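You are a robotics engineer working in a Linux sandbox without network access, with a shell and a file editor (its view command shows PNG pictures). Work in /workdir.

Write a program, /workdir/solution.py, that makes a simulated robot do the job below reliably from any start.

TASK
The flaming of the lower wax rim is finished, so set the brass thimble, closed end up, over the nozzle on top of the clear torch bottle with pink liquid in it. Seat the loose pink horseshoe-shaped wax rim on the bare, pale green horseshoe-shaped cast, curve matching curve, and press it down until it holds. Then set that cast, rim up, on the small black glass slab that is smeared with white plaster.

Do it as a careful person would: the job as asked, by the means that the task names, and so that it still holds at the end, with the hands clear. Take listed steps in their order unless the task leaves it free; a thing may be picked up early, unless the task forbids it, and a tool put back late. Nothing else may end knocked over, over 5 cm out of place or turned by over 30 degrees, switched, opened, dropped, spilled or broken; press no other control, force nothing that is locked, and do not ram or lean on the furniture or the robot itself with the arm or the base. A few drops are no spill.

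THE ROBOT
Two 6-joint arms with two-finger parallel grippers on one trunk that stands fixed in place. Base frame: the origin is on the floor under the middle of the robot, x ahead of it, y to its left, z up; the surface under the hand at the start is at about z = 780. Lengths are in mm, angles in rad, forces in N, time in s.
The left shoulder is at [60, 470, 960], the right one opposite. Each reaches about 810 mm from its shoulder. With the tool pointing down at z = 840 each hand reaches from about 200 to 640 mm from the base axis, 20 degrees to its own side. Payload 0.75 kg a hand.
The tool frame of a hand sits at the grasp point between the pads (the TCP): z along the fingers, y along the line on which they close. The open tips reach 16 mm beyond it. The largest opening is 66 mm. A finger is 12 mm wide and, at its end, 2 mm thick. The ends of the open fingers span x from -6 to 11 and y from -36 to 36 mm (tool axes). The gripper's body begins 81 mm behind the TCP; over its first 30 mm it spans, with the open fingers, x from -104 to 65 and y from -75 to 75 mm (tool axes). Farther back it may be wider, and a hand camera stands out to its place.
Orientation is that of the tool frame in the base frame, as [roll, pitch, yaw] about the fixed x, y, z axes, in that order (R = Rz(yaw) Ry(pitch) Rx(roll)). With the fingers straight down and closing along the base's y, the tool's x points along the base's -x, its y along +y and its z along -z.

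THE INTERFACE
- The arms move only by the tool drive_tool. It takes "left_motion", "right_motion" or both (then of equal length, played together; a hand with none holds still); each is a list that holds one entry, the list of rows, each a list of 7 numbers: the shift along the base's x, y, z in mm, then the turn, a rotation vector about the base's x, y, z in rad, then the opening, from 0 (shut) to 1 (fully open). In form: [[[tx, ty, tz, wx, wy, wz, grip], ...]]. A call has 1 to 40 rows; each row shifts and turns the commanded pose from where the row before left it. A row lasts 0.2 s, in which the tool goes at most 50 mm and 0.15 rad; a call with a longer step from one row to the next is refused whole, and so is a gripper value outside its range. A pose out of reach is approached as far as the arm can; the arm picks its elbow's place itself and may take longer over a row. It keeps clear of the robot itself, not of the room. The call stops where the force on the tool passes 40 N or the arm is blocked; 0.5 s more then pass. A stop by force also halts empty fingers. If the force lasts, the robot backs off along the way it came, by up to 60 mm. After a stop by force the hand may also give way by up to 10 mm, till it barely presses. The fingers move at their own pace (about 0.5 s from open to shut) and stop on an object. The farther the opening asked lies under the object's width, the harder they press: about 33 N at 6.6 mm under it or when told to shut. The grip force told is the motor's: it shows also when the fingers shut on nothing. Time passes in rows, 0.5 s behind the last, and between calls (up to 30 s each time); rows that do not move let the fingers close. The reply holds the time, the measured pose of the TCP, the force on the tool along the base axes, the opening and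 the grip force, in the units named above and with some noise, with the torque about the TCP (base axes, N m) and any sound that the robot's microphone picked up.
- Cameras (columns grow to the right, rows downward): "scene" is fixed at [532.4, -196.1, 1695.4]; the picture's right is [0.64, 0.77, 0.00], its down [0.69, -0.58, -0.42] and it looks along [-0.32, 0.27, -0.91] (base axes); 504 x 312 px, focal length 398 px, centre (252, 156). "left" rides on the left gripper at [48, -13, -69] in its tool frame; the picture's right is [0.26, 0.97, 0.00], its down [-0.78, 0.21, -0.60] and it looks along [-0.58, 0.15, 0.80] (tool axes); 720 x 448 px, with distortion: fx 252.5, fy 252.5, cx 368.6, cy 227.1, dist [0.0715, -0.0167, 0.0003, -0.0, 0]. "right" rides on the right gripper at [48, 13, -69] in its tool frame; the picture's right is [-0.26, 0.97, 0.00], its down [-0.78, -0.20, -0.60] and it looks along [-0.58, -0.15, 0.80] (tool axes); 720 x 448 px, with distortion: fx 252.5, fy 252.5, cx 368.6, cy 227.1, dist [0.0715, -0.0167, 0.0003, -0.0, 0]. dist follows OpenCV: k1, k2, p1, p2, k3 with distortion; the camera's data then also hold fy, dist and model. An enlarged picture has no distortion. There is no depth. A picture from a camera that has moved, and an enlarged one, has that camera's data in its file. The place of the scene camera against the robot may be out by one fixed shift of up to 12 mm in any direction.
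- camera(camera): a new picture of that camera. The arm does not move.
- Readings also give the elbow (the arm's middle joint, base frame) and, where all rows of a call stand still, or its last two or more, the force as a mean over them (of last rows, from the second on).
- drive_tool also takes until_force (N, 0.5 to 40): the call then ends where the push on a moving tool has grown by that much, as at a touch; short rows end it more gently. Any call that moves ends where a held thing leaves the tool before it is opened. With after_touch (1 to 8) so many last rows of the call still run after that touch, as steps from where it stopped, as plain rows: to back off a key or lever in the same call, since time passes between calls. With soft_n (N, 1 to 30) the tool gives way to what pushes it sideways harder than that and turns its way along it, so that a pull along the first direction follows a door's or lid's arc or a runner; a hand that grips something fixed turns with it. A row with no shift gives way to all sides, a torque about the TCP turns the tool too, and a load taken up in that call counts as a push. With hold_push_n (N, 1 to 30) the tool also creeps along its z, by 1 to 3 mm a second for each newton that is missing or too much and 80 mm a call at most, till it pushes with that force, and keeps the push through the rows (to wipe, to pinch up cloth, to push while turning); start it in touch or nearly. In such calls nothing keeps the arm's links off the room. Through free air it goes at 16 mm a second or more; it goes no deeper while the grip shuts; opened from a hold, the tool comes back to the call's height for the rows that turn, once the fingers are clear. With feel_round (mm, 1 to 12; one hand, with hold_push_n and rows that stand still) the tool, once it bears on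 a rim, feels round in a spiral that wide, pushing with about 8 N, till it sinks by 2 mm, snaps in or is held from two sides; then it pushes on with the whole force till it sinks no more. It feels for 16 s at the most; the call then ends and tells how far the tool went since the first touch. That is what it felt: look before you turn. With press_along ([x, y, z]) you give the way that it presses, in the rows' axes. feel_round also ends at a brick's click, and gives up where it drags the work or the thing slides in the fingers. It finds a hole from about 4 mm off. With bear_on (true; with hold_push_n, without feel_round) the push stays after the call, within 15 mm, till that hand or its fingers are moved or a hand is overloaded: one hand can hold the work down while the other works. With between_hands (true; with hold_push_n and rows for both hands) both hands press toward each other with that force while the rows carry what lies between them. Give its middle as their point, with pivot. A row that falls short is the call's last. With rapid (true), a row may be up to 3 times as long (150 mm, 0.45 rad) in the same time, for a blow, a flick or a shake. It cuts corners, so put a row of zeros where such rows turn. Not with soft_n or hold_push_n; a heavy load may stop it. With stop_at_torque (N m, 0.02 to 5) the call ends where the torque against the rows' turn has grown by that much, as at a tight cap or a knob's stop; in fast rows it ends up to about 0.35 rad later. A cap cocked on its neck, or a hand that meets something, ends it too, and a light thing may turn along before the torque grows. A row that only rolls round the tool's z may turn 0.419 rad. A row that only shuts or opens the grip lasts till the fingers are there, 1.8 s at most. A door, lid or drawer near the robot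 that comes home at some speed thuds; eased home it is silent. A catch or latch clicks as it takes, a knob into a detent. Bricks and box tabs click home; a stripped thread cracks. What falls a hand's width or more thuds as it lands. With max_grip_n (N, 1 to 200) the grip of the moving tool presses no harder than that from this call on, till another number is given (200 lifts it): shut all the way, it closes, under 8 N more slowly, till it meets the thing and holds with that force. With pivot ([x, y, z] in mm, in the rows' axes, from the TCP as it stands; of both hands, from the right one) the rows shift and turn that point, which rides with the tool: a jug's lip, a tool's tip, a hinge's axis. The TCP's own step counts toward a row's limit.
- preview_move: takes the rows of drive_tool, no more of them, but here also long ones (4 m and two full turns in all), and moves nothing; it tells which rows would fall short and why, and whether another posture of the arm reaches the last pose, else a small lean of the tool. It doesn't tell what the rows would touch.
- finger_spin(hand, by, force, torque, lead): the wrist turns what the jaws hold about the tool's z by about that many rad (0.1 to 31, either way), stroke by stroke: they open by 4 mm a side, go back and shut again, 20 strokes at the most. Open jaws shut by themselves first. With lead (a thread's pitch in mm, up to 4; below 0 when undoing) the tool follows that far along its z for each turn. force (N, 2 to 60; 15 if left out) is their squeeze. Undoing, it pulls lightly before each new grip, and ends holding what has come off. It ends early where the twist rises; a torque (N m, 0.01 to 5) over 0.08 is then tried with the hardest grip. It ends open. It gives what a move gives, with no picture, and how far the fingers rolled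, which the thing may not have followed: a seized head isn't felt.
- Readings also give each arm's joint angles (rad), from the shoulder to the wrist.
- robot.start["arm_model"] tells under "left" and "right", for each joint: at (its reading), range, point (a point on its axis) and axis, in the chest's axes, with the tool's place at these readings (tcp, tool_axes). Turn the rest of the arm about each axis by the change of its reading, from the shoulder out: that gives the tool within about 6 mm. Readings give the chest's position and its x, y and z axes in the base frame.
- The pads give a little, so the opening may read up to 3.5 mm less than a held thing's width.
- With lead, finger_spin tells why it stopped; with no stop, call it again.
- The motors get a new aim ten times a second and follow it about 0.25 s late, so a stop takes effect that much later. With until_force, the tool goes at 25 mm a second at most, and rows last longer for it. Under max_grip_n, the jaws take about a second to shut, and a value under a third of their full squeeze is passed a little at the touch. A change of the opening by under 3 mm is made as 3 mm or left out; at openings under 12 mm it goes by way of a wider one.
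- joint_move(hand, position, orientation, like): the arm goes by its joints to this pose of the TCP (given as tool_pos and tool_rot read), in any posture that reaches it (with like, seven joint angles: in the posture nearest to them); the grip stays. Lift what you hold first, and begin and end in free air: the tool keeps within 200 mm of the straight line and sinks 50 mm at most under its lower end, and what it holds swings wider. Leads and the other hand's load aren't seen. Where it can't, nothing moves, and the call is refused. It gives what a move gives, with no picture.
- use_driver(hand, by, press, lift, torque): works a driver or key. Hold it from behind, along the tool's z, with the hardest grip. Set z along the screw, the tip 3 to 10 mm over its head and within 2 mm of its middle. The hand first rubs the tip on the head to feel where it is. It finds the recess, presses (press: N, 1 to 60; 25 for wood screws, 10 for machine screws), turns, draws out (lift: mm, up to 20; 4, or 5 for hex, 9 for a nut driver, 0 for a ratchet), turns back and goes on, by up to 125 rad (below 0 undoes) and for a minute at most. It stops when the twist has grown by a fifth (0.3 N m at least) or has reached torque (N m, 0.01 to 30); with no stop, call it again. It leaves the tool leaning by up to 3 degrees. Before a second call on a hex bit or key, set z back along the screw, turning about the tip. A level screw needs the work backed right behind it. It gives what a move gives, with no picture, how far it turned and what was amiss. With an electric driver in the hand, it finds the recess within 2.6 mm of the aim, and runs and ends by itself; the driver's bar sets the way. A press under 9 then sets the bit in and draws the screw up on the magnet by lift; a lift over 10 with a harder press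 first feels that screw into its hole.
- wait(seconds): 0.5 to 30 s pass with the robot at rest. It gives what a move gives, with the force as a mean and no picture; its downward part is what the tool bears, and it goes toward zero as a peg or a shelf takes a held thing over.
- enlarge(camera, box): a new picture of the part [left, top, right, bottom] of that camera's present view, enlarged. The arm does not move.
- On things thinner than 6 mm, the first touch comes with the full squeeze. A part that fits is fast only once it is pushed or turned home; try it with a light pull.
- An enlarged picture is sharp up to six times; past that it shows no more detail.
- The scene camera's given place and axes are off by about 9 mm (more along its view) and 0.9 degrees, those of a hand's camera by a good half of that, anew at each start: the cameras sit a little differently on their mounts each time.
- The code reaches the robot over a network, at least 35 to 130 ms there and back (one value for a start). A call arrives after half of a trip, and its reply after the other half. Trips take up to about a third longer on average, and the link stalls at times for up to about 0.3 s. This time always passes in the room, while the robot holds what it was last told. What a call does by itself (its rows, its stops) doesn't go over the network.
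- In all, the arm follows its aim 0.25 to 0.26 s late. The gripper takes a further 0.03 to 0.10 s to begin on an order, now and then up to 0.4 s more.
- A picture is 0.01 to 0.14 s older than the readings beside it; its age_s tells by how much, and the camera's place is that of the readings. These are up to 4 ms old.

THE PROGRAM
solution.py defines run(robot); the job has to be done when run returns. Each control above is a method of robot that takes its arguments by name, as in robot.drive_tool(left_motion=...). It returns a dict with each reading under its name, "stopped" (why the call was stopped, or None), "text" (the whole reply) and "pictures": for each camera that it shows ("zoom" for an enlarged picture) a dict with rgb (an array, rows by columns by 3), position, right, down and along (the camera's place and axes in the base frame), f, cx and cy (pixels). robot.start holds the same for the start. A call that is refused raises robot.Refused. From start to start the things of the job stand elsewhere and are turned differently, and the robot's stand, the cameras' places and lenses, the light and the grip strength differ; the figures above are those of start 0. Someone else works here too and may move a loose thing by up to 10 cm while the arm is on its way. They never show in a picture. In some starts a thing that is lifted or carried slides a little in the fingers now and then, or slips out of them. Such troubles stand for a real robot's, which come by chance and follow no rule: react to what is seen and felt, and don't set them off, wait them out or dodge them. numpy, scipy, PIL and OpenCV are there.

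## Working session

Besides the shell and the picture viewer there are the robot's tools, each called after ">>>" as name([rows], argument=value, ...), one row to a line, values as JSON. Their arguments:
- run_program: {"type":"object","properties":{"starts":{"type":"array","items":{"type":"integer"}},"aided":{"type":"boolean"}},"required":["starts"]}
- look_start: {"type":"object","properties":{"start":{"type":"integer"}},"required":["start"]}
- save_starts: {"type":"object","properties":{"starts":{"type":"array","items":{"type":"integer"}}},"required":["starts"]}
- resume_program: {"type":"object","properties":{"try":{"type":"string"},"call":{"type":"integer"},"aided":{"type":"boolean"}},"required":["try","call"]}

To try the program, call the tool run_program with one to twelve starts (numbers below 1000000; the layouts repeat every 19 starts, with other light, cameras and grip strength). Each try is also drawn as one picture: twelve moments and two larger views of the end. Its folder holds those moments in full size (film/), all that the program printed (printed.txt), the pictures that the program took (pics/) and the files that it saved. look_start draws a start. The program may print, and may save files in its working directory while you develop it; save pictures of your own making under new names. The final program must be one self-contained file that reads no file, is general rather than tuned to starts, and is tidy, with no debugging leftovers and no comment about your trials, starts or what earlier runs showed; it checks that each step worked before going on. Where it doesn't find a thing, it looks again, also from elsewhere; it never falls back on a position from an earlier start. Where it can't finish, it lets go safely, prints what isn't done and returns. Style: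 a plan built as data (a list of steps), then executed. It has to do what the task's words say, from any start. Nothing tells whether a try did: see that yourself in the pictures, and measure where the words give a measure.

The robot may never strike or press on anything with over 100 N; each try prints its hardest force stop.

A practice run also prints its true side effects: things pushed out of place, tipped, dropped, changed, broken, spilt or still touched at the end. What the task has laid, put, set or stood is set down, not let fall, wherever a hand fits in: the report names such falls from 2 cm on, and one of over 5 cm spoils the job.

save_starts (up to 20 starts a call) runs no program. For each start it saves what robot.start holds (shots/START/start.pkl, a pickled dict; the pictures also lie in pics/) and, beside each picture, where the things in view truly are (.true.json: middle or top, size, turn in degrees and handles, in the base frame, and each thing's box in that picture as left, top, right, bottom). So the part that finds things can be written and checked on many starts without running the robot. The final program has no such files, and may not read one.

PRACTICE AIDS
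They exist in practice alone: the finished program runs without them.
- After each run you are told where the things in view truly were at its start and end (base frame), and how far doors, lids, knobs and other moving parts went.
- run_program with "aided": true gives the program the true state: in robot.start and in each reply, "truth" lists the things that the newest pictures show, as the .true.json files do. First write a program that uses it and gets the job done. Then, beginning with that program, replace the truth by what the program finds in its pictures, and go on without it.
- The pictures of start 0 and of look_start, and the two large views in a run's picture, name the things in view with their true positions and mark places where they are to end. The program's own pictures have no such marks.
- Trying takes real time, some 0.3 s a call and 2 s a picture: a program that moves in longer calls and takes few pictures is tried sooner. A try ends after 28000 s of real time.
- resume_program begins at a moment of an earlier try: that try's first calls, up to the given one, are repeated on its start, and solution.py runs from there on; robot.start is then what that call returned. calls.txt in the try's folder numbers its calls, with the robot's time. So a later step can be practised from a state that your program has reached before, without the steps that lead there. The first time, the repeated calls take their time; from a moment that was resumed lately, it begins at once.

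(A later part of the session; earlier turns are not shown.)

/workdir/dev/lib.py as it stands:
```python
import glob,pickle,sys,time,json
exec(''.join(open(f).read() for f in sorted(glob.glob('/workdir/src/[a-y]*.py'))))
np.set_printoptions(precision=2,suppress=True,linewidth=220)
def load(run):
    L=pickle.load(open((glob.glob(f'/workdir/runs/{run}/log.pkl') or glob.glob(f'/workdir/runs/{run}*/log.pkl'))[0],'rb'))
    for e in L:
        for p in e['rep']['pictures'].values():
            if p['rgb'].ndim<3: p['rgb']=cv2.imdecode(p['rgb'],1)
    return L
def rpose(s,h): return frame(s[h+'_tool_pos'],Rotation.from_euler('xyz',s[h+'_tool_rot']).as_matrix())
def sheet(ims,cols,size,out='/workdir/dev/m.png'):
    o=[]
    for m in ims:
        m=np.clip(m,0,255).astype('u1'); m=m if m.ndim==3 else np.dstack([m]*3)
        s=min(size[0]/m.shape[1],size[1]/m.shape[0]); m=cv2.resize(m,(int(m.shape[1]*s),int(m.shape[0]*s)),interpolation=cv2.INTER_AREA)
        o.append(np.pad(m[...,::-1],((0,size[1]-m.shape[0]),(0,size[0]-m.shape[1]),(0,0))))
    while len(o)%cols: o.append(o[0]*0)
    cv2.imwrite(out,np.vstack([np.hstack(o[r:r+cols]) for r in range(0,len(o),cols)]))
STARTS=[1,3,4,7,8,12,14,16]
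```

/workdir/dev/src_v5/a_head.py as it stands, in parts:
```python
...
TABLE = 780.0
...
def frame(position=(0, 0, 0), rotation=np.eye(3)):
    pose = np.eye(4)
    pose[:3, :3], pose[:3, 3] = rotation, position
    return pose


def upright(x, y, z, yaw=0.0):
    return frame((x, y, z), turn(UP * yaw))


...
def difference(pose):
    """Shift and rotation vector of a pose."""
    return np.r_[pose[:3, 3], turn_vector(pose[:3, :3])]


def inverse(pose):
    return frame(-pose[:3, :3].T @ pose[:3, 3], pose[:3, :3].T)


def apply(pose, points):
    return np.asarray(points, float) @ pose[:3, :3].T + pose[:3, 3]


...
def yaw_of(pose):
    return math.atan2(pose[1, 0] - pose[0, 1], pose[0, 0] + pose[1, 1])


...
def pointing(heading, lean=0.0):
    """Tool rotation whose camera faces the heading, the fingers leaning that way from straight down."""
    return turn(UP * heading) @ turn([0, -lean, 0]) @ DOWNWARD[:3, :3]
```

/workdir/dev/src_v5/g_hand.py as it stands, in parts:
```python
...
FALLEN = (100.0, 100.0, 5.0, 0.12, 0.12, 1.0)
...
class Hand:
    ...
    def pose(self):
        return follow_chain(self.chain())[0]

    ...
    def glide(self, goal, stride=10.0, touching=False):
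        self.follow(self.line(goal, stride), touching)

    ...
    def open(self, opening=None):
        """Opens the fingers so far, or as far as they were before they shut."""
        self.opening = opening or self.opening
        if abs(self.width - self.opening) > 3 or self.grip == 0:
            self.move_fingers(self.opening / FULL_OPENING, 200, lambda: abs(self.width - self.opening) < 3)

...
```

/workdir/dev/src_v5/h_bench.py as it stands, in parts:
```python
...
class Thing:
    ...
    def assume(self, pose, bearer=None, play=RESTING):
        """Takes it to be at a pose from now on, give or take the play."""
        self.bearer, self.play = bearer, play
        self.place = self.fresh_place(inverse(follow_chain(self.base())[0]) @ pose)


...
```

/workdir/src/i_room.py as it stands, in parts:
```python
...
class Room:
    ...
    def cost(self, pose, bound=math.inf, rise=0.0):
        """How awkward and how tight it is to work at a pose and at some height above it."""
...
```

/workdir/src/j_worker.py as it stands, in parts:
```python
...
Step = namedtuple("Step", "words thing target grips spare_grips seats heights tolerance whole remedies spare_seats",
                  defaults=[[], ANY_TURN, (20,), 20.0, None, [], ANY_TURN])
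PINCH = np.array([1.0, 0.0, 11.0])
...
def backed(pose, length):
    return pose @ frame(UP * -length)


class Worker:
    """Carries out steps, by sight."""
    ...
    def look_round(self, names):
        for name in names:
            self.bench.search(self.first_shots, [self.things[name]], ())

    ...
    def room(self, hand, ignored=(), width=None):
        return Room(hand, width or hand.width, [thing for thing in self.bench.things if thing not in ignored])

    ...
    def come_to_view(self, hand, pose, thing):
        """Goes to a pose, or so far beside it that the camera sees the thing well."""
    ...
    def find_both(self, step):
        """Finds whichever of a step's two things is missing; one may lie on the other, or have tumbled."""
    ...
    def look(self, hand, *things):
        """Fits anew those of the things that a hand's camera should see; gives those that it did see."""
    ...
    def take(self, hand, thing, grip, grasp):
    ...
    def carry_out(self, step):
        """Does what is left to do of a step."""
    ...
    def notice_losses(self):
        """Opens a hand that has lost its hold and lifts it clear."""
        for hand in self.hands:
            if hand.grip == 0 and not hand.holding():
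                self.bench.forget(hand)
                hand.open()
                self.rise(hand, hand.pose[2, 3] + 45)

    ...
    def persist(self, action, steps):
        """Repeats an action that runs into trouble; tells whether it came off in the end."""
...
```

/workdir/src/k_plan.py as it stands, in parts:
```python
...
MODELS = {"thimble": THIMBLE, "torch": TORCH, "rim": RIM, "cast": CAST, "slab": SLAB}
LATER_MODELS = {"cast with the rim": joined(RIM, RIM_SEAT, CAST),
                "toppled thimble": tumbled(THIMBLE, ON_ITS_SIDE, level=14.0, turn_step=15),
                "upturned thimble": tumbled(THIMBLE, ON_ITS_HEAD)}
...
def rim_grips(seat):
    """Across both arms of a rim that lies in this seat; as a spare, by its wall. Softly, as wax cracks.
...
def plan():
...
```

```bash
cd /workdir; cat src/g_hand.py; cat src/e_models.py
```

```text
# ------------------------------------------------------------------ driving a hand

# How far a pose may be off: mm along, then rad about, its axes.
STANCE = (0.5, 0.5, 0.4, 0.003, 0.003, 0.002)
MOUNT = (2.8, 3.3, 6.2, 0.006, 0.006, 0.007)
SCENE_MOUNT = (6.0, 6.0, 11.0, 0.011, 0.011, 0.013)
FINGER_FIT = (0.3, 0.3, 0.3, 0.004, 0.004, 0.004)
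RESTING = (100.0, 100.0, 0.3, 0.004, 0.004, 1.0)
FALLEN = (100.0, 100.0, 5.0, 0.12, 0.12, 1.0)
GRIPPED = (3.0, 0.8, 3.0, 0.03, 0.15, 0.05)
SET_DOWN = (4.0, 4.0, 3.0, 0.08, 0.08, 0.1)
JOINED = (0.7, 0.7, 0.7, 0.015, 0.015, 0.02)


class Trouble(Exception):
    """Something went otherwise than planned; its weight tells how much patience that takes."""

    def __init__(self, message, weight=1):
        super().__init__(message)
        self.weight = weight


class Ear:
    """Remembers the last sound of a push fit: a snap as it goes home, a pop as it comes apart."""

    def __init__(self):
        self.last = None

    def listen(self, reply):
        heard = " ".join(line for line in reply["text"].splitlines() if line.startswith("heard"))
        self.last = [self.last, *re.findall("snap|pop", heard)][-1]


class Hand:
    """One arm: where it truly is, and how to drive it through the dead band that friction gives each joint."""

    DEAD_BAND = np.array([0.003, 0.017, 0.0085, 0.002, 0.0045, 0.0035])
    SAG = np.array([0.003, -0.004, 0.0, -0.004, -0.016, 0.002])
    STIFFNESS = np.array([150.0, 170.0, 170.0, 50.0, 50.0, 50.0]) * 1000
    MAX_SHIFT, MAX_TURN, MAX_ROWS = 45.0, 0.14, 40

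    def __init__(self, robot, side, ear):
        self.robot, self.side, self.ear, self.sign = robot, side, ear, 1 if side == "left" else -1
        self.kinematics = Kinematics(robot.start["arm_model"][side], np.array(robot.start["chest position"]))
        self.read(robot.start)
        self.aim, self.bias, self.sense = self.told.copy(), np.zeros(6), np.zeros(6)
        if tilt_of(self.told @ DOWNWARD) < 0.03:
            self.aim[:3, :3], self.bias = pointing(yaw_of(self.told @ DOWNWARD)), -self.SAG
        self.band, self.grip, self.opening, self.load = self.DEAD_BAND.copy(), 1.0, FULL_OPENING, None
        self.errors, self.stance, self.stance_joints = JointErrors(), Unknown(np.eye(4), STANCE), self.joints

    def read(self, reply):
        self.reply = reply
        rotation = Rotation.from_euler("xyz", reply[self.side + "_tool_rot"]).as_matrix()
        self.told = frame(reply[self.side + "_tool_pos"], rotation)
        self.width, self.squeeze = reply[self.side + "_grip_width"], reply[self.side + "_finger_force"]
        coarse = np.array(reply[self.side + "_joint angles"])[Kinematics.JOINTS]
        fine = self.kinematics.solve(self.told)
        self.joints = fine if fine is not None and np.abs(fine - coarse).max() < 0.006 else coarse

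    def chain(self):
        return [Posture(self.kinematics, self.errors, self.joints), self.stance]

    @property
    def pose(self):
        return follow_chain(self.chain())[0]

    def pose_at(self, joints):
        return self.kinematics.forward(joints + self.errors.angles) @ self.stance.pose

    def joints_for(self, pose):
        joints = self.kinematics.solve(pose @ inverse(self.stance.pose))
        return None if joints is None else joints - self.errors.angles

    def new_stance(self):
        """Allows for a small error of its own in each posture from which a picture is taken."""
        if np.abs(self.joints - self.stance_joints).max() > 0.001:
            self.stance, self.stance_joints = Unknown(np.eye(4), STANCE), self.joints

    def send(self, commands, **options):
        """Plays commanded joint angles, one set to a row; tells whether the arm went through them all."""
        rows, last = [], self.aim
        for aim in map(self.kinematics.forward, commands):
            shift, spin = aim[:3, 3] - last[:3, 3], turn_vector(aim[:3, :3] @ last[:3, :3].T)
            count = int(max(np.linalg.norm(shift) / self.MAX_SHIFT, np.linalg.norm(spin) / self.MAX_TURN)) + 1
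            rows += [[float(v) for v in np.r_[shift / count, spin / count, self.grip]]] * count
            last = aim
        for first in range(0, len(rows), self.MAX_ROWS):
            self.read(self.robot.drive_tool(**{self.side + "_motion": [rows[first:first + self.MAX_ROWS]]}, **options))
            self.ear.listen(self.reply)
            if self.reply["stopped"] or "out of reach" in self.reply["text"]:
                LOG("STOP", self.reply["stopped"], self.told[:3, 3])
                self.aim, self.bias, self.sense = self.told, np.zeros(6), np.zeros(6)
                return False
        self.aim = last
        return True

    def follow(self, path, touching=False):
        """Takes the joints through a path, and learns from where they end unless the hand may touch something."""
        start, commands = self.joints, []
        for last, joints in zip([start] + path, path):
            self.sense = np.where(np.abs(joints - last) > 0.0008, np.sign(joints - last), self.sense)
            commands.append(joints - self.bias + self.sense * self.band)
        if not self.send(commands):
            raise Trouble(self.reply["stopped"] or f"the {self.side} arm fell short")
        miss = self.joints - path[-1]
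        LOG("follow", self.side, len(path), (self.joints - start) * 1000, miss * 1000, (self.told - self.kinematics.forward(path[-1]))[:3, 3])
        if not touching:
            far = np.abs(self.joints - start).max() > 0.25
            self.bias = self.bias + (1.0 if far else 0.45) * miss
            self.band = np.maximum(self.band - (0.0 if far else 0.06) * self.sense * miss, 0)

    def line(self, goal, stride):
        """Joint angles along the straight way to a pose."""
        start = self.pose
        shift, spin = goal[:3, 3] - start[:3, 3], turn_vector(goal[:3, :3] @ start[:3, :3].T)
        count = int(max(np.linalg.norm(shift) / stride, np.linalg.norm(spin) / 0.1)) + 1
        path = [self.joints_for(frame(start[:3, 3] + shift * share, turn(spin * share) @ start[:3, :3]))
                for share in np.arange(1, count + 1) / count]
        if any(joints is None for joints in path):
            raise Trouble(f"the {self.side} arm cannot reach that far")
        return path

    def glide(self, goal, stride=10.0, touching=False):
        self.follow(self.line(goal, stride), touching)

    def swing(self, start, goal, stride=30.0):
        """Joint angles between two postures, easing in and out."""
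        length = np.linalg.norm(self.kinematics.forward(goal)[:3, 3] - self.kinematics.forward(start)[:3, 3])
        count = int(1.4 * max(length / stride, np.abs(goal - start).max() / 0.13)) + 2
        return [start + (goal - start) * (1 - math.cos(math.pi * k / count)) / 2 for k in range(1, count + 1)]

    def lower(self, goal):
        """Comes down to a pose and aims a little past it, so that what the hand holds comes to rest."""
        self.glide(goal, 4.0, touching=True)
        LOG("touch", 0, (self.pose - goal)[:3, 3], self.reply[self.side + "_wrist_force"])
        self.send([self.line(raised(goal, -2.8), math.inf)[-1] - self.bias + self.sense * self.band] * 2)
        LOG("touch", 3, (self.pose - goal)[:3, 3], self.reply[self.side + "_wrist_force"])

    def press(self, point, forces):
        """Bears straight down on a point with ever more of the forces until there is a snap, then eases off."""
        leverage = self.kinematics.twists(self.joints).T @ np.r_[-UP, np.cross(point, -UP)] / self.STIFFNESS
        rest, last, self.sense, before = self.joints - self.bias, 0.0, np.zeros(6), self.pose

        def ramp(start, end):
            return self.send([rest + force * leverage + self.band * np.tanh(2 * force * leverage / self.band)
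                              for force in np.r_[np.linspace(start, end, 5)[1:], end]])

        for force in forces:
            if self.ear.last == "snap":
                break
            if not ramp(last, force):
                return
            last = force
            LOG("press", force, (self.pose - before)[:3, 3], self.reply[self.side + "_wrist_force"], self.width, self.squeeze)
        ramp(last, 0.0)

    def move_fingers(self, grip, force, done):
        """Moves the fingers while the arm rests."""
        self.grip, self.sense, rest = grip, np.zeros(6), self.joints - self.bias
        for _ in range(6):
            self.send([rest] * 4, max_grip_n=force)
            if done():
                break

    def open(self, opening=None):
        """Opens the fingers so far, or as far as they were before they shut."""
        self.opening = opening or self.opening
        if abs(self.width - self.opening) > 3 or self.grip == 0:
            self.move_fingers(self.opening / FULL_OPENING, 200, lambda: abs(self.width - self.opening) < 3)

    def shut(self, width, force):
        """Shuts the fingers with a force on something of about that width."""
        self.load = (width, force)
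        self.move_fingers(0.0, force, lambda: self.squeeze > 0.6 * force or self.width < 0.6 * width)

    def holding(self):
        """Whether the shut fingers have their load; if they have gone slack on it, they are shut again first."""
        width, force = self.load
        if self.squeeze < 0.3 * force and self.width > 0.6 * width:
            self.shut(width, force)
        return self.squeeze > 0.3 * force and 0.6 * width < self.width < width + 8


# ------------------------------------------------------------------ what the things look like

def lathe(profile, sides=32):
    """Rings of a turned shape from its (radius, height) pairs."""
    angles = np.linspace(0, 2 * math.pi, sides, endpoint=False)
    return np.array([np.column_stack([r * np.cos(angles), r * np.sin(angles), np.full(sides, z)]) for r, z in profile])


def horseshoe(curve, stations, section, widths=1.0, heights=1.0):
    """Rings of a section (outward, up) swept along an arch that opens toward y."""
    s, section = np.asarray(stations), np.asarray(section, float)
    x1, x3, y0, y2, y4 = curve
    middle = np.column_stack([x1 * s + x3 * s ** 3, y0 + y2 * s ** 2 + y4 * s ** 4, 0 * s])
    outward = unit(np.column_stack([2 * y2 * s + 4 * y4 * s ** 3, -x1 - 3 * x3 * s ** 2, 0 * s]))
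    return middle[:, None] + outward[:, None] * (widths * section[:, 0])[..., None] + UP * (heights * section[:, 1])[..., None]


def stroke(x0, y0, x1, y1, radius):
    """Rings of a smear on the slab."""
    return lathe([(radius, 5.0)] * 2, 8) + np.array([[(x0, y0, 0)], [(x1, y1, 0)]])


def fingers(width):
    """The two fingers at an opening, pointing down, the camera toward -x."""
    tip = np.array([(1.7, -0.2, -16.4), (-8.6, -0.1, -16.4), (-8.0, 1.4, -16.4), (4.5, 1.6, -16.4)])
    higher = np.array([(12.0, 2.5, 14.0), (-17.0, 3.7, 14.0), (-14.4, 13.5, 14.0), (19.7, 15.2, 14.0)])
    finger = tip + np.linspace(0, 2, 7)[:, None, None] * (higher - tip) + [0, width / 2, 0]
    return Model([Part(Solid(finger, finger * [1, -1, 1]), black)], black, -10.0, 0.4, None)


def brass(red, green, blue):
    return 0.9 * (red + green) - 1.8 * blue - 4.0 * np.maximum(red - green - 0.24, 0)


def cream(red, green, blue):
    return 1.5 * (red + green) - 2.6 * blue


def pink(red, green, blue):
    """Capped, so that the rim's see-through edge counts as much as its wax."""
    return np.minimum(1.9 * red - 1.5 * green, 0.9)


def mint(red, green, blue):
    return 3.0 * green - 2.2 * red


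def blush(red, green, blue):
    return 3.0 * red - 1.6 * green


def white(red, green, blue):
    return 1.5 * np.minimum(red, blue)


def black(red, green, blue):
    return 0.2 - 0.5 * (red + green)


# A part's tone is about 1 on it and 0 on the bench. Parts are listed from the top down.
# The cue is the tone by which a thing is sought, the level the height at which it is matched, the slack how far
# its outline may be off the model, and the turn step the angle between the headings tried (none for a round thing).
Part = namedtuple("Part", "solid tone")
Model = namedtuple("Model", "parts cue level slack turn_step cup", defaults=[None])

# A cup's outline is the same either way round. This is its own frame, mouth at the origin, in the model's frame,
# and the model and the turn that hold if its ends prove to be the other way round.
Cup = namedtuple("Cup", "frame reverse turn")

THIMBLE = Model([Part(Solid(lathe([(14.45, 0), (14.45, 33.2), (13.7, 34)])), brass)], brass, 22.0, 0.3, None,
                Cup(np.eye(4), "upturned thimble", math.pi / 2))

TORCH = Model([Part(Solid(lathe([(8.2, 132), (7.9, 135.4), (4.3, 137), (4.3, 148), (3.2, 151), (2.2, 152.7)])), black),
               Part(Solid(lathe([(16.7, 116), (16.05, 130), (15, 131.8)])), cream),
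               Part(Solid(lathe([(24, 0), (26.7, 4.4), (27.1, 35), (27.2, 65), (27, 89), (23.3, 104), (15, 112)])), blush)],
              blush, 115.0, 0.4, None)

RIM_CURVE = (31.31, -7.61, -17.05, 49.56, -7.08)
RIM_STATIONS = np.linspace(-1, 1, 21)
RIM_WAX = [(9.55, 1.2), (5.0, 14.2), (5.2, 18.4), (3.8, 20.6), (-3.8, 20.9), (-6.0, 19.2), (-6.85, 14.3), (-6.2, 5.0)]
RIM_SADDLE = [(9.55, 1.0), (6.05, 5.4), (3.0, 6.9), (-2.5, 6.95), (-6.9, 5.85), (-10.2, 0.0)]
RIM = Model([Part(Solid(horseshoe(RIM_CURVE, 0.94 * RIM_STATIONS, RIM_WAX),
                        horseshoe(RIM_CURVE, RIM_STATIONS, RIM_SADDLE, 1.0, 1 + 0.48 * RIM_STATIONS[:, None] ** 2)), pink)],
            pink, 12.0, 0.3, 12)

CAST_CURVE = (29.01, -5.16, -20.19, 34.97, 9.06)
CAST_BASE = np.array([(8.3, -0.3), (11.1, 4.5), (12.9, 9.0), (11.9, 11.2), (5.15, 14.8),
                      (-5.2, 14.7), (-11.2, 12.0), (-12.5, 9.0), (-10.9, 4.0), (-8.4, 0.0)])
CAST_RIDGE = [(6.1, 15.0), (6.5, 16.8), (1.8, 20.7), (-1.9, 21.0), (-5.0, 18.8), (-6.0, 15.0)]
CAST_WIDTHS = np.where(CAST_BASE[:, :1] > 0,
                       [52, 94, 101, 101, 107, 97, 98, 94, 98, 94, 103, 108, 110, 99, 97, 96, 103, 106, 100, 98, 98, 102, 98, 85, 45],
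                       [54, 88, 94, 99, 96, 98, 100, 105, 109, 106, 100, 101, 100, 100, 100, 105, 108, 103, 103, 93, 93, 95, 100, 89, 52]).T / 100
CAST = Model([Part(Solid(horseshoe(CAST_CURVE, np.r_[-1.1, -1.03, RIM_STATIONS, 1.03, 1.1], CAST_BASE, CAST_WIDTHS,
                                   np.r_[0.71, np.ones(23), 0.71][:, None]),
                         horseshoe(CAST_CURVE, 0.95 * RIM_STATIONS, CAST_RIDGE)), mint)], mint, 11.0, 0.35, 12)

SLAB_SIZE = np.array([125.0, 95.0, 5.0])
LUMP_RING = np.array([(-23, -8, 0), (-19, 8, 0), (-7, 14, 0), (12, 13, 0), (24, 1, 0), (10, -12, 0), (-6, -14, 0), (-20, -11, 0)])
LUMP = np.array([LUMP_RING + (34, 25, 5), LUMP_RING + (34, 25, 8), 0.7 * LUMP_RING + (34, 25, 14)])
SMEARS = [(-48, -44, -41, -46, 2.3), (-47, -4, -34, -12, 3), (-46, 1, -33, 3.5, 2.3), (-52.5, 22.5, -48, 24, 2.8),
          (-44, 26, -44, 34.5, 2.2), (-42, 30, -35.5, 30, 2.7), (-32, 16.5, -26, 10.5, 2.8), (-20.5, 42, -16, 43, 4.3),
          (-1, 13, 6, 15, 3.7), (4, -33.5, 1, -29, 2.2), (3, -11, 16, -9, 3.3), (19.5, -19, 28, 2, 4),
          (14.5, -44.5, 22, -45, 3.5), (33, -42, 38, -41, 2.8), (47, -29, 42, -21, 2.7), (42, -21, 44, -15, 2.5),
          (51, -8, 55, -7, 3.2)]
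SLAB = Model([Part(Solid(LUMP), white), Part(Solid(*[stroke(*smear) for smear in SMEARS]), white)], white, 6.0, 1.0, 5)

BENCH = Model([], None, 0.0, 0.0, None)


def moved(model, pose):
    return model._replace(parts=[Part(Solid(*[apply(pose, tube) for tube in part.solid.tubes]), part.tone) for part in model.parts])


def tumbled(model, cup, **changes):
    """The model of a cup that lies otherwise than upright."""
    return moved(model, cup.frame)._replace(cup=cup, **changes)


def joined(top, seat, bottom):
    """The model of one thing sitting fast on another, in the frame of the lower one."""
    return bottom._replace(parts=moved(top, seat).parts + bottom.parts, level=bottom.level + seat[2, 3] / 2,
                           cue=lambda *colours: np.maximum(top.cue(*colours), bottom.cue(*colours)))


def all_points(model):
    return np.vstack([part.solid.points for part in model.parts])


def bulk(model):
    """Points about 7 mm apart all over a model."""
    rings = [part.solid.points[piece].reshape(2, -1, 3) for part in model.parts for piece in part.solid.pieces]
    points = np.vstack([np.zeros((0, 3))] + [np.linspace(low, high, 6).reshape(-1, 3) for low, high in rings])
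    return points[np.unique(np.round(points / 7), axis=0, return_index=True)[1]]


# ------------------------------------------------------------------ finding a model in a picture

def likeness(picture, tone):
    return np.clip(tone(*picture.colours), -0.3, 1.2)


def patches(picture, hidden, model, plane, allowed, count):
    """The places on a plane where the model's colour stands out most, in the camera's frame."""
    chart = Chart(plane, 480.0, 3.0)
    points = chart.points()
    pixels = picture.project(points)
    seen = sample(1 - hidden, pixels, cv2.BORDER_CONSTANT) * (points[..., 2] > 20)
    colour = sample(likeness(picture, model.cue), pixels)
    near, far = (cv2.GaussianBlur(colour * seen, (0, 0), size) / (cv2.GaussianBlur(seen.astype(np.float32), (0, 0), size) + 0.1)
                 for size in (4.0, 14.0))
    strength = (near - far) * allowed(points)
    peaks = (strength == cv2.dilate(strength, np.ones((17, 17), np.uint8))) & (strength > 0.08)
    return points[peaks][np.argsort(-strength[peaks])[:count]]


def match(picture, hidden, model, trials, reach):
    """Slides trial poses over the picture; gives the best contrast between inside and surround, and its pose."""
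    plane = trials[0] @ frame(UP * model.level)
    radius = np.abs(Chart(plane, 0, 1.0).project(np.vstack([apply(trial, all_points(model)) for trial in trials]))).max()
    step = min(radius, 90.0) / 40
    near = Chart(plane, min(radius, 90.0) + 8, step)
    wide = Chart(plane, near.half * step + reach, step)
    pixels = picture.project(wide.points())
    seen = sample(1 - hidden, pixels, cv2.BORDER_CONSTANT).astype(np.float32)
    colours = [sample(likeness(picture, part.tone), pixels) * seen for part in model.parts]

    def mean(colour, region):
        region = (region / max(region.sum(), 1)).astype(np.float32)
        share = cv2.matchTemplate(seen, region, cv2.TM_CCORR)
        return cv2.matchTemplate(colour, region, cv2.TM_CCORR) / np.maximum(share, 0.02), np.clip(share / 0.5, 0, 1)

    best = (-1.0, trials[0])
    for trial in trials:
        covered, contrast = near.blank(), 0.0
        for part, colour in zip(model.parts, colours):
            above = covered.copy()
            part.solid.cover(near, trial, covered)
            inside = covered - above
            surround = cv2.dilate(inside, np.ones((9, 9), np.uint8)) * (1 - covered)
            (own, share), (other, around) = mean(colour, inside), mean(colour, surround)
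            contrast = contrast + (own - other) * np.minimum(share, around) / len(model.parts)
        _, score, _, place = cv2.minMaxLoc(contrast)
        if score > best[0]:
            shift = np.r_[np.array(place) - (wide.half - near.half), 0] * step
            best = (score, frame(plane[:3, :3] @ shift) @ trial)
    return best


def wrong_way_round(picture, pose):
    """Whether the thimble's near end is even where it should show a lip round a shaded hollow, or the reverse."""
    mouth_is_near = inverse(pose)[2, 3] < 17
    rings = lathe([(radius, 0 if mouth_is_near else 34) for radius in (3, 5, 7, 9, 11, 13.2, 13.8)])
    light = sample(picture.colours[0], picture.project(apply(pose, rings)))
    unevenness = np.ptp(np.percentile(light[:5], (10, 90))) + np.median(light[5:].max(0) - light[4])
    LOG("ends", mouth_is_near, unevenness)
    return (unevenness > 0.54) != mouth_is_near


# A pose in the camera's frame, the weighted equations (root @ step = pull) that the edges give for a step
# from it, the share of the visible outline that lies on edges, and the length of that outline.
Fit = namedtuple("Fit", "pose root pull agreement length")


def trace(picture, hidden, model, pose, guess, spread, reaches=(5.0, 3.5, 2.0, 1.2, 1.2)):
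    """Draws the model's outline onto the picture's edges, held toward a guess with the given covariance."""
    tones = [part.tone(*picture.colours) for part in model.parts]
    firmness, step = np.linalg.inv(spread), np.zeros(6)
    for reach in reaches:
        pose = pose @ small(step)
        covered, rows = hidden.copy(), [np.zeros((0, 11))]
        for part, tone in zip(model.parts, tones):
            points, normals, lengths = part.solid.outline(picture, pose, covered)
            if len(points):
                seen = apply(pose, points)
                scale = seen[:, 2] / picture.focal[0]
                span = int(np.clip(max(reach, 3 * model.slack) / np.median(scale), 3, 40))
                offsets, falls = find_edges(tone, picture.project(seen), normals, span)
                push = np.column_stack([normals, -(normals * seen[:, :2]).sum(1) / seen[:, 2]]) @ pose[:3, :3]
                rows.append(np.column_stack([push, np.cross(points, push), np.ones(len(points)), offsets * scale,
                                             np.maximum(model.slack, 0.5 * scale), lengths, falls > 0.12]))
        rows = np.vstack(rows)
        slopes, (misses, slack, lengths, sharp) = rows[:, :7], rows[:, 7:].T
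        weights = sharp * lengths / 12 / slack ** 2 / (1 + (misses / np.maximum(1.3 * slack, 0.3 * reach)) ** 2)
        normal, right = slopes.T @ (slopes * weights[:, None]), slopes.T @ (weights * misses)
        # Blur makes an outline a little wider or narrower all round; that amount is solved for and dropped.
        swell = normal[:6, 6] / (normal[6, 6] + (np.mean(slack) if len(rows) else 1.0) ** -2)
        normal, right = normal[:6, :6] - np.outer(swell, normal[6, :6]), right[:6] - swell * right[6]
        step = np.linalg.solve(normal + firmness, right + firmness @ difference(inverse(pose) @ guess))
    root = np.linalg.cholesky(normal + 1e-6 * np.eye(6)).T
    agreement = (sharp * lengths * (np.abs(misses) < 2.5 * slack)).sum() / max(lengths.sum(), 1.0)
    return Fit(pose, root, np.linalg.solve(root.T, right), agreement, lengths.sum())
```

```bash
cd /workdir; cat dev/squirt2.py; cat dev/t_lay.py; cat dev/mk.sh; ls runs | tail -30; cat runs/032_*/printed.txt | head -60
```

```text
# dev only: which holds across the rim let it slide out as the fingers shut
def run(robot):
    steps, w = plan(), Worker(robot, {**MODELS, **LATER_MODELS})
    w.look_round(MODELS); rim = w.things['rim']; hand = w.hands[0]
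    def home(_):
        w.notice_losses(); w.find_both(steps[1])
        st = Step('x', 'rim', 'bench', rim_grips(np.eye(4))[0], seats=[upright(0, 0, 0, -math.pi / 2)])
        taken = np.vstack([apply(o.pose, o.bulk) for o in w.bench.things if o.place and o is not rim])
        spots = [frame((x, y, 0)) for x in (330, 350) for y in range(-20, 261, 20)]
        s = max(spots, key=lambda s: min(np.linalg.norm((taken - s[:3, 3] - d)[:, :2], axis=1).min() for d in ([0, 0, 0], [40, 0, 0])))
        w.carry_out(st._replace(seats=[s @ st.seats[0]]))
    w.persist(home, None)
    bad = 0
    for n in range(16):
        lean, y = 0.7, 10
        g = rim_grips(np.eye(4))[0][0]; grasp = frame((0, y, 15), pointing(math.pi / 2, lean)) @ frame(-PINCH)
        hand.open(66); w.come_to_view(hand, backed(rim.pose @ grasp, 70.), rim); w.look(hand, rim)
        w.align(hand, lambda: backed(rim.pose @ grasp, 32.0), [rim], 3.0); w.align(hand, lambda: rim.pose @ grasp, [rim], 2.0)
        o, ims = [], []
        for op in (66, 60, 56, 52, 48, 44, 40):
            hand.move_fingers(op / 66, 13, lambda: True); o.append((hand.width, hand.squeeze))
            ims.append(robot.enlarge(camera='left', box=[170, 130, 470, 360])['pictures']['zoom']['rgb'])
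            if hand.squeeze > 6: break
        ok = hand.width > 47; print(n, 'ok' if ok else o)
        cv2.imwrite(f'seq{n}_{ok}.jpg', np.hstack([cv2.resize(i, (480, 368)) for i in ims])[..., ::-1])
        hand.open(66); hand.glide(backed(hand.pose, 55.))
        if not ok:
            bad += 1; w.bench.forget(rim)
            if bad == 2: return
            rim_home = rim_grips; w.persist(home, None)
from lib import *
import lib
lib.LOG=lambda *a:None
class Fake:
    def __init__(s,start): s.start=start
print([[round(math.degrees(wrapped(h))) for _,h in g.holds] for g in rim_grips(np.eye(4))[1]])
NM={'thimble':'tall snuffing thimble','torch':'alcohol torch','rim':'lower wax rim','cast':'lower jaw cast','slab':'mixing slab'}
def world(i):
    w=Worker(Fake(pickle.load(open(f'/workdir/shots/{i}/start.pkl','rb'))),{**MODELS,**LATER_MODELS}); T={}
    for f in glob.glob(f'/workdir/shots/{i}/pics/*.true.json'):
        d=json.load(open(f)); T.update({t['name']:t for t in (d if isinstance(d,list) else d['things'])})
    for n,k in NM.items():
        if k in T: t=T[k]; w.things[n].assume(upright(*(t.get('centre') or t['middle'])[:2],TABLE,math.radians(t.get('yaw',0))))
    if not w.things['thimble'].place or 1: w.things['thimble'].assume(raised(w.things['torch'].pose,128.5))
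    return w
def tell(w,st):
    h,g,gr=w.best_grasp(st)
    if h is None: return None
    t=w.things[st.thing]; P=t.pose@gr
    gap=w.room(h,[t],g.opening).clearance(h.joints_for(P),True)
    return f'{h.side[0]} op{g.opening:.0f} d{g.drawback:.0f} lean {math.acos(-P[2,2]):.2f} gap {gap:.0f}'
if __name__=='__main__':
  for i in range(19):
    w=world(i); o=[]
    for st in plan()[1:]:
        if st.thing in LATER_MODELS: w.things['cast with the rim'].assume(w.things['cast'].pose); w.things['cast'].place=w.things['rim'].place=None
        o.append(tell(w,st) or 'ASIDE '+str(tell(w,w.on_free_bench(Step('',st.thing,'bench',st.grips+st.spare_grips)))))
    print(i,' | '.join(o))
cd /workdir; cat src/[a-y]*.py $1 dev/hook.py > solution.py; python3 -m py_compile solution.py
026_start29
026_start3
027_start0
027_start22
027_start29
027_start3
027_start4
027_start9
028_start114
028_start115
028_start116
028_start117
028_start118
028_start119
028_start120
028_start121
028_start122
028_start123
028_start124
028_start125
029_start117
029_start122
029_start124
030_start117
030_start122
030_start124
031_start116
031_start122
031_start124
032_start122
0 ok
1 ok
2 ok
3 [(66.0, 0.0), (59.0, 0.0), (55.9, 0.0), (52.1, 0.0), (48.0, 0.1), (44.2, 0.3), (40.1, 0.1)]
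4 [(65.5, 0.0), (61.7, 0.0), (57.6, 0.0), (50.6, 0.1), (47.8, 0.2), (43.7, 0.1), (39.6, 0.0)]
```

```bash
cd /workdir; cat > dev/squirt3.py <<'EOF'


# dev only: which holds across the rim let it slide out as the fingers shut
def run(robot):
    steps, w = plan(), Worker(robot, {**MODELS, **LATER_MODELS})
    w.look_round(MODELS); rim = w.things['rim']; hand = w.hands[0]
    def home(_):
        w.notice_losses(); w.find_both(steps[1])
        st = Step('x', 'rim', 'bench', sum(rim_grips(np.eye(4)), []), seats=[upright(0, 0, 0, -math.pi / 2)])
        taken = np.vstack([apply(o.pose, o.bulk) for o in w.bench.things if o.place and o is not rim])
        spots = [frame((x, y, 0)) for x in (330, 350) for y in range(-20, 261, 20)]
        s = max(spots, key=lambda s: min(np.linalg.norm((taken - s[:3, 3] - d)[:, :2], axis=1).min() for d in ([0, 0, 0], [40, 0, 0])))
        w.carry_out(st._replace(seats=[s @ st.seats[0]]))
    w.persist(home, None)
    rng = np.random.default_rng(int(abs(robot.start['left_tool_pos'][2] * 10))); tally = {}
    for lean, y, z in CASES * 8:
        g = rim_grips(np.eye(4))[0][0]; grasp = frame((0, y + rng.uniform(-1.5, 1.5), z), pointing(math.pi / 2, lean)) @ frame(-PINCH)
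        if not rim.place or w.room(hand, [rim]).cost(rim.pose @ grasp, rise=40.) == math.inf: print(lean, y, 'n/a'); continue
        try:
            w.come_to_view(hand, backed(rim.pose @ grasp, 70.), rim); w.look(hand, rim); before = rim.pose
            w.take(hand, rim, g, grasp); wd, sq = hand.width, hand.squeeze; w.look(hand, rim)
            rim.assume(upright(*rim.pose[:2, 3], TABLE, yaw_of(rim.pose)), play=FALLEN); hand.open(); hand.glide(backed(hand.pose, 55.)); w.look(hand, rim)
            tally.setdefault((lean, y, z), []).append(f'{round(difference(inverse(before) @ rim.pose)[1])}/{wd:.0f}')
        except Trouble as t:
            tally.setdefault((lean, y, z), []).append('X' if 'missed' in str(t) else str(t)); w.persist(home, None)
    for k, v in tally.items(): print('T', k, *v)
CASES = [(0.7, 10, 18), (0.7, 15, 18), (0.7, 15, 15), (0.7, 10, 15)]
EOF
bash dev/mk.sh dev/squirt3.py
```

```text
(no output)
```

>>> run_program(starts=[116,117,122,124])

```text
start 116: the program ran to its end; ended at 480 s after 477 calls; force stops 0; side effects: none; picture: runs/033_start116/film.png
truly, at the start (base frame, mm): tall snuffing thimble middle [437.0, 7.0, 797.0], turned 104.0 degrees; torch head middle [351.0, -140.0, 916.0], turned 95.0 degrees; lower jaw cast middle [334.0, 252.0, 791.0], turned 36.0 degrees; mixing slab middle [468.0, 109.0, 782.0], turned 80.0 degrees; alcohol torch middle [351.0, -140.0, 843.0], turned 95.0 degrees; plaster lump middle [449.0, 147.0, 789.0], turned 83.0 degrees; lower wax rim middle [344.0, 20.0, 790.0], turned -90.0 degrees; wax stick middle [679.0, 243.0, 785.0], turned -117.0 degrees; wax spatula middle [684.0, 280.0, 790.0], turned -130.0 degrees; cream note middle [737.0, 470.0, 1015.0],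 its own corners [[740.0, 502.0, 981.0], [736.0, 444.0, 971.0], [737.0, 436.0, 1051.0], [737.0, 497.0, 1053.0]], 9% lying open; wax stick middle [694.0, 239.0, 786.0], turned -120.0 degrees; spirit lamp middle [703.0, 364.0, 802.0], turned -90.0 degrees; hot rim plate middle [570.0, -134.0, 789.0], turned -87.0 degrees; brass filler cap middle [726.0, 341.0, 806.0], turned -90.0 degrees; kitchen timer middle [785.0, 85.0, 1065.0], turned -90.0 degrees; pliers handle middle [732.0, 249.0, 784.0], turned to 0.0 degrees (shut 0.0, open -22.0)
truly, at the end (base frame, mm): tall snuffing thimble middle [437.0, 7.0, 797.0], turned 104.0 degrees; torch head middle [351.0, -140.0, 916.0], turned 95.0 degrees; lower jaw cast middle [334.0, 252.0, 791.0], turned 36.0 degrees; mixing slab middle [468.0, 109.0, 782.0], turned 80.0 degrees; lower wax rim middle [325.0, 152.0, 790.0], turned -85.0 degrees; plaster lump middle [449.0, 147.0, 789.0], turned 83.0 degrees; alcohol torch middle [351.0, -140.0, 843.0], turned 95.0 degrees; wax stick middle [679.0, 243.0, 785.0], turned -117.0 degrees; hot rim plate middle [570.0, -134.0, 789.0], turned -87.0 degrees; sponge middle [555.0, -350.0, 796.0]; wax stick middle [694.0, 239.0, 786.0], turned -120.0 degrees; wax spatula middle [684.0, 280.0, 790.0], turned -130.0 degrees; wax scoop middle [732.0, 184.0, 783.0], turned 37.0 degrees; pliers handle middle [732.0, 249.0, 784.0], turned to 0.0 degrees (shut 0.0, open -22.0)
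truly, parts that move: pliers handle turns from 0 (shut) to -22 (open) degrees: 0 at the start, 0 to 0 on the way, 0 at the end; tooth box lid turns from 0 (shut) to 170 (open) degrees: -0 at the start, -0 to -0 on the way, -0 at the end
T (0.7, 10, 18) 1/52 0/52 1/52 1/52 1/52 0/52 0/52 0/52
T (0.7, 15, 18) 0/52 0/52 0/52 1/52 1/52 1/52 0/52 0/52
T (0.7, 15, 15) 0/60 1/60 0/60 X X 0/60 1/59 X
T (0.7, 10, 15) 0/59 X X X 2/58 -1/59 0/59 1/58

start 117: the program ran to its end; ended at 643 s after 648 calls; force stops 0; side effects: none; picture: runs/033_start117/film.png
truly, at the start (base frame, mm): tall snuffing thimble middle [314.0, -157.0, 797.0], turned -54.0 degrees; torch head middle [441.0, -11.0, 916.0], turned 86.0 degrees; lower jaw cast middle [347.0, 173.0, 791.0], turned -15.0 degrees; mixing slab middle [490.0, 117.0, 782.0], turned -38.0 degrees; alcohol torch middle [441.0, -11.0, 843.0], turned 86.0 degrees; lower wax rim middle [344.0, 20.0, 790.0], turned -90.0 degrees; plaster lump middle [532.0, 116.0, 789.0], turned -35.0 degrees; hot rim plate middle [570.0, -134.0, 789.0], turned -87.0 degrees
truly, at the end (base frame, mm): tall snuffing thimble middle [314.0, -157.0, 797.0], turned -54.0 degrees; torch head middle [441.0, -11.0, 916.0], turned 86.0 degrees; lower jaw cast middle [347.0, 173.0, 791.0], turned -15.0 degrees; mixing slab middle [490.0, 117.0, 782.0], turned -38.0 degrees; lower wax rim middle [325.0, 61.0, 790.0], turned -90.0 degrees; alcohol torch middle [441.0, -11.0, 843.0], turned 86.0 degrees; plaster lump middle [532.0, 116.0, 789.0], turned -35.0 degrees; hot rim plate middle [570.0, -134.0, 789.0], turned -87.0 degrees; sponge middle [555.0, -350.0, 796.0]; wax stick middle [679.0, 243.0, 785.0], turned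 -117.0 degrees; wax stick middle [694.0, 239.0, 786.0], turned -120.0 degrees; wax spatula middle [684.0, 280.0, 790.0], turned -130.0 degrees; wax scoop middle [732.0, 184.0, 783.0], turned 37.0 degrees
truly, parts that move: tooth box lid turns from 0 (shut) to 170 (open) degrees: -0 at the start, -0 to -0 on the way, -0 at the end; tooth box lid turns from 0 (shut) to 170 (open) degrees: -0 at the start, -0 to -0 on the way, -0 at the end; tooth box lid turns from 0 (shut) to 170 (open) degrees: -0 at the start, -0 to -0 on the way, -0 at the end; pliers handle turns from 0 (shut) to -22 (open) degrees: 0 at the start, 0 to 0 on the way, 0 at the end
stopped in row 3 (left hand): the held thing left the tool; the commanded pose is now the measured one
T (0.7, 10, 18) 0/53 0/52 0/52 0/53 0/53 0/52 0/53 0/52
T (0.7, 15, 18) 0/53 0/53 0/53 0/53 0/53 0/53 0/53 0/53
T (0.7, 15, 15) X 0/53 0/53 X X 0/53 -1/53 X
T (0.7, 10, 15) X 0/52 X X -1/53 X X X

start 122: the program ran to its end; ended at 510 s after 548 calls; force stops 0; side effects: none; picture: runs/033_start122/film.png
truly, at the start (base frame, mm): tall snuffing thimble middle [340.0, -263.0, 797.0], turned 153.0 degrees; torch head middle [406.0, -211.0, 916.0], turned 79.0 degrees; lower jaw cast middle [302.0, 124.0, 791.0], turned 140.0 degrees; mixing slab middle [496.0, 133.0, 782.0], turned -96.0 degrees; alcohol torch middle [406.0, -211.0, 843.0], turned 79.0 degrees; lower wax rim middle [344.0, -30.0, 790.0], turned -90.0 degrees; plaster lump middle [518.0, 96.0, 789.0], turned -93.0 degrees; hot rim plate middle [570.0, -184.0, 789.0], turned -87.0 degrees; sponge middle [555.0, -400.0, 796.0]
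truly, at the end (base frame, mm): tall snuffing thimble middle [340.0, -263.0, 797.0], turned 153.0 degrees; torch head middle [406.0, -211.0, 916.0], turned 79.0 degrees; lower jaw cast middle [302.0, 124.0, 791.0], turned 140.0 degrees; mixing slab middle [496.0, 133.0, 782.0], turned -96.0 degrees; lower wax rim middle [323.0, 258.0, 790.0], turned -100.0 degrees; plaster lump middle [518.0, 96.0, 789.0], turned -93.0 degrees; alcohol torch middle [406.0, -211.0, 843.0], turned 79.0 degrees; wax spatula middle [684.0, 230.0, 790.0], turned -130.0 degrees; wax stick middle [679.0, 193.0, 785.0], turned -117.0 degrees; wax stick middle [694.0, 189.0, 786.0], turned -120.0 degrees; sponge middle [555.0, -400.0, 796.0]; spirit lamp middle [703.0, 314.0, 802.0], turned -90.0 degrees; flowered table mat middle [693.0, 365.0, 780.0], turned -90.0 degrees; brass filler cap middle [726.0, 291.0, 806.0], turned -90.0 degrees; pliers handle middle [732.0, 199.0, 784.0], turned to 0.0 degrees (shut 0.0, open -22.0); hot rim plate middle [570.0, -184.0, 789.0], turned -87.0 degrees
truly, parts that move: tooth box lid turns from 0 (shut) to 170 (open) degrees: -0 at the start, -0 to -0 on the way, -0 at the end; pliers handle turns from 0 (shut) to -22 (open) degrees: 0 at the start, 0 to 0 on the way, 0 at the end
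T (0.7, 10, 18) -1/53 0/52 0/53 0/52 1/52 0/53 0/52 0/53
T (0.7, 15, 18) -1/53 0/53 0/53 0/53 -1/53 0/53 0/53 -1/53
T (0.7, 15, 15) 0/53 0/53 0/53 0/53 X -1/53 0/56 -1/53
T (0.7, 10, 15) 0/52 X -1/52 X 1/52 0/52 0/52 -1/53

start 124: the program ran to its end; ended at 458 s after 473 calls; force stops 0; side effects: none; picture: runs/033_start124/film.png
truly, at the start (base frame, mm): tall snuffing thimble middle [372.0, -84.0, 797.0], turned 132.0 degrees; torch head middle [401.0, -193.0, 916.0], turned 62.0 degrees; lower jaw cast middle [318.0, 251.0, 791.0], turned -13.0 degrees; mixing slab middle [469.0, 158.0, 782.0], turned 137.0 degrees; plaster lump middle [427.0, 163.0, 789.0], turned 140.0 degrees; alcohol torch middle [401.0, -193.0, 843.0], turned 62.0 degrees; lower wax rim middle [344.0, 20.0, 790.0], turned -90.0 degrees; hot rim plate middle [570.0, -134.0, 789.0], turned -87.0 degrees
truly, at the end (base frame, mm): tall snuffing thimble middle [372.0, -84.0, 797.0], turned 132.0 degrees; torch head middle [401.0, -193.0, 916.0], turned 62.0 degrees; lower jaw cast middle [318.0, 251.0, 791.0], turned -13.0 degrees; mixing slab middle [469.0, 158.0, 782.0], turned 137.0 degrees; lower wax rim middle [323.0, 39.0, 790.0], turned -90.0 degrees; plaster lump middle [427.0, 163.0, 789.0], turned 140.0 degrees; alcohol torch middle [401.0, -193.0, 843.0], turned 62.0 degrees; hot rim plate middle [570.0, -134.0, 789.0], turned -87.0 degrees; wax stick middle [679.0, 243.0, 785.0], turned -117.0 degrees; sponge middle [555.0, -350.0, 796.0]; wax stick middle [694.0, 239.0, 786.0], turned -120.0 degrees; blue work cloth middle [739.0, -50.0, 786.0], its own corners [[640.0, 13.0, 783.0], [635.0, -134.0, 786.0], [818.0, -150.0, 781.0], [819.0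, 9.0, 785.0]], 95% lying open; wax scoop middle [732.0, 184.0, 783.0], turned 37.0 degrees; wax spatula middle [684.0, 280.0, 790.0], turned -130.0 degrees; tooth box lid middle [757.0, 79.0, 793.0], turned to -0.0 degrees (shut 0.0, open 170.0); tooth box middle [757.0, 79.0, 785.0], turned -164.0 degrees
truly, parts that move: tooth box lid turns from 0 (shut) to 170 (open) degrees: -0 at the start, -0 to -0 on the way, -0 at the end; tooth box lid turns from 0 (shut) to 170 (open) degrees: -0 at the start, -0 to -0 on the way, -0 at the end; tooth box lid turns from 0 (shut) to 170 (open) degrees: -0 at the start, -0 to -0 on the way, -0 at the end
T (0.7, 10, 18) 0/53 -1/53 0/52 0/52 -1/53 0/53 0/53 0/53
T (0.7, 15, 18) -1/53 0/53 0/53 0/53 0/53 0/53 0/53 0/53
T (0.7, 15, 15) X 1/53 -1/53 0/53 X -1/53 0/53 0/53
T (0.7, 10, 15) 20/41 0/53 0/52 0/52 0/52 X 0/52 X
```

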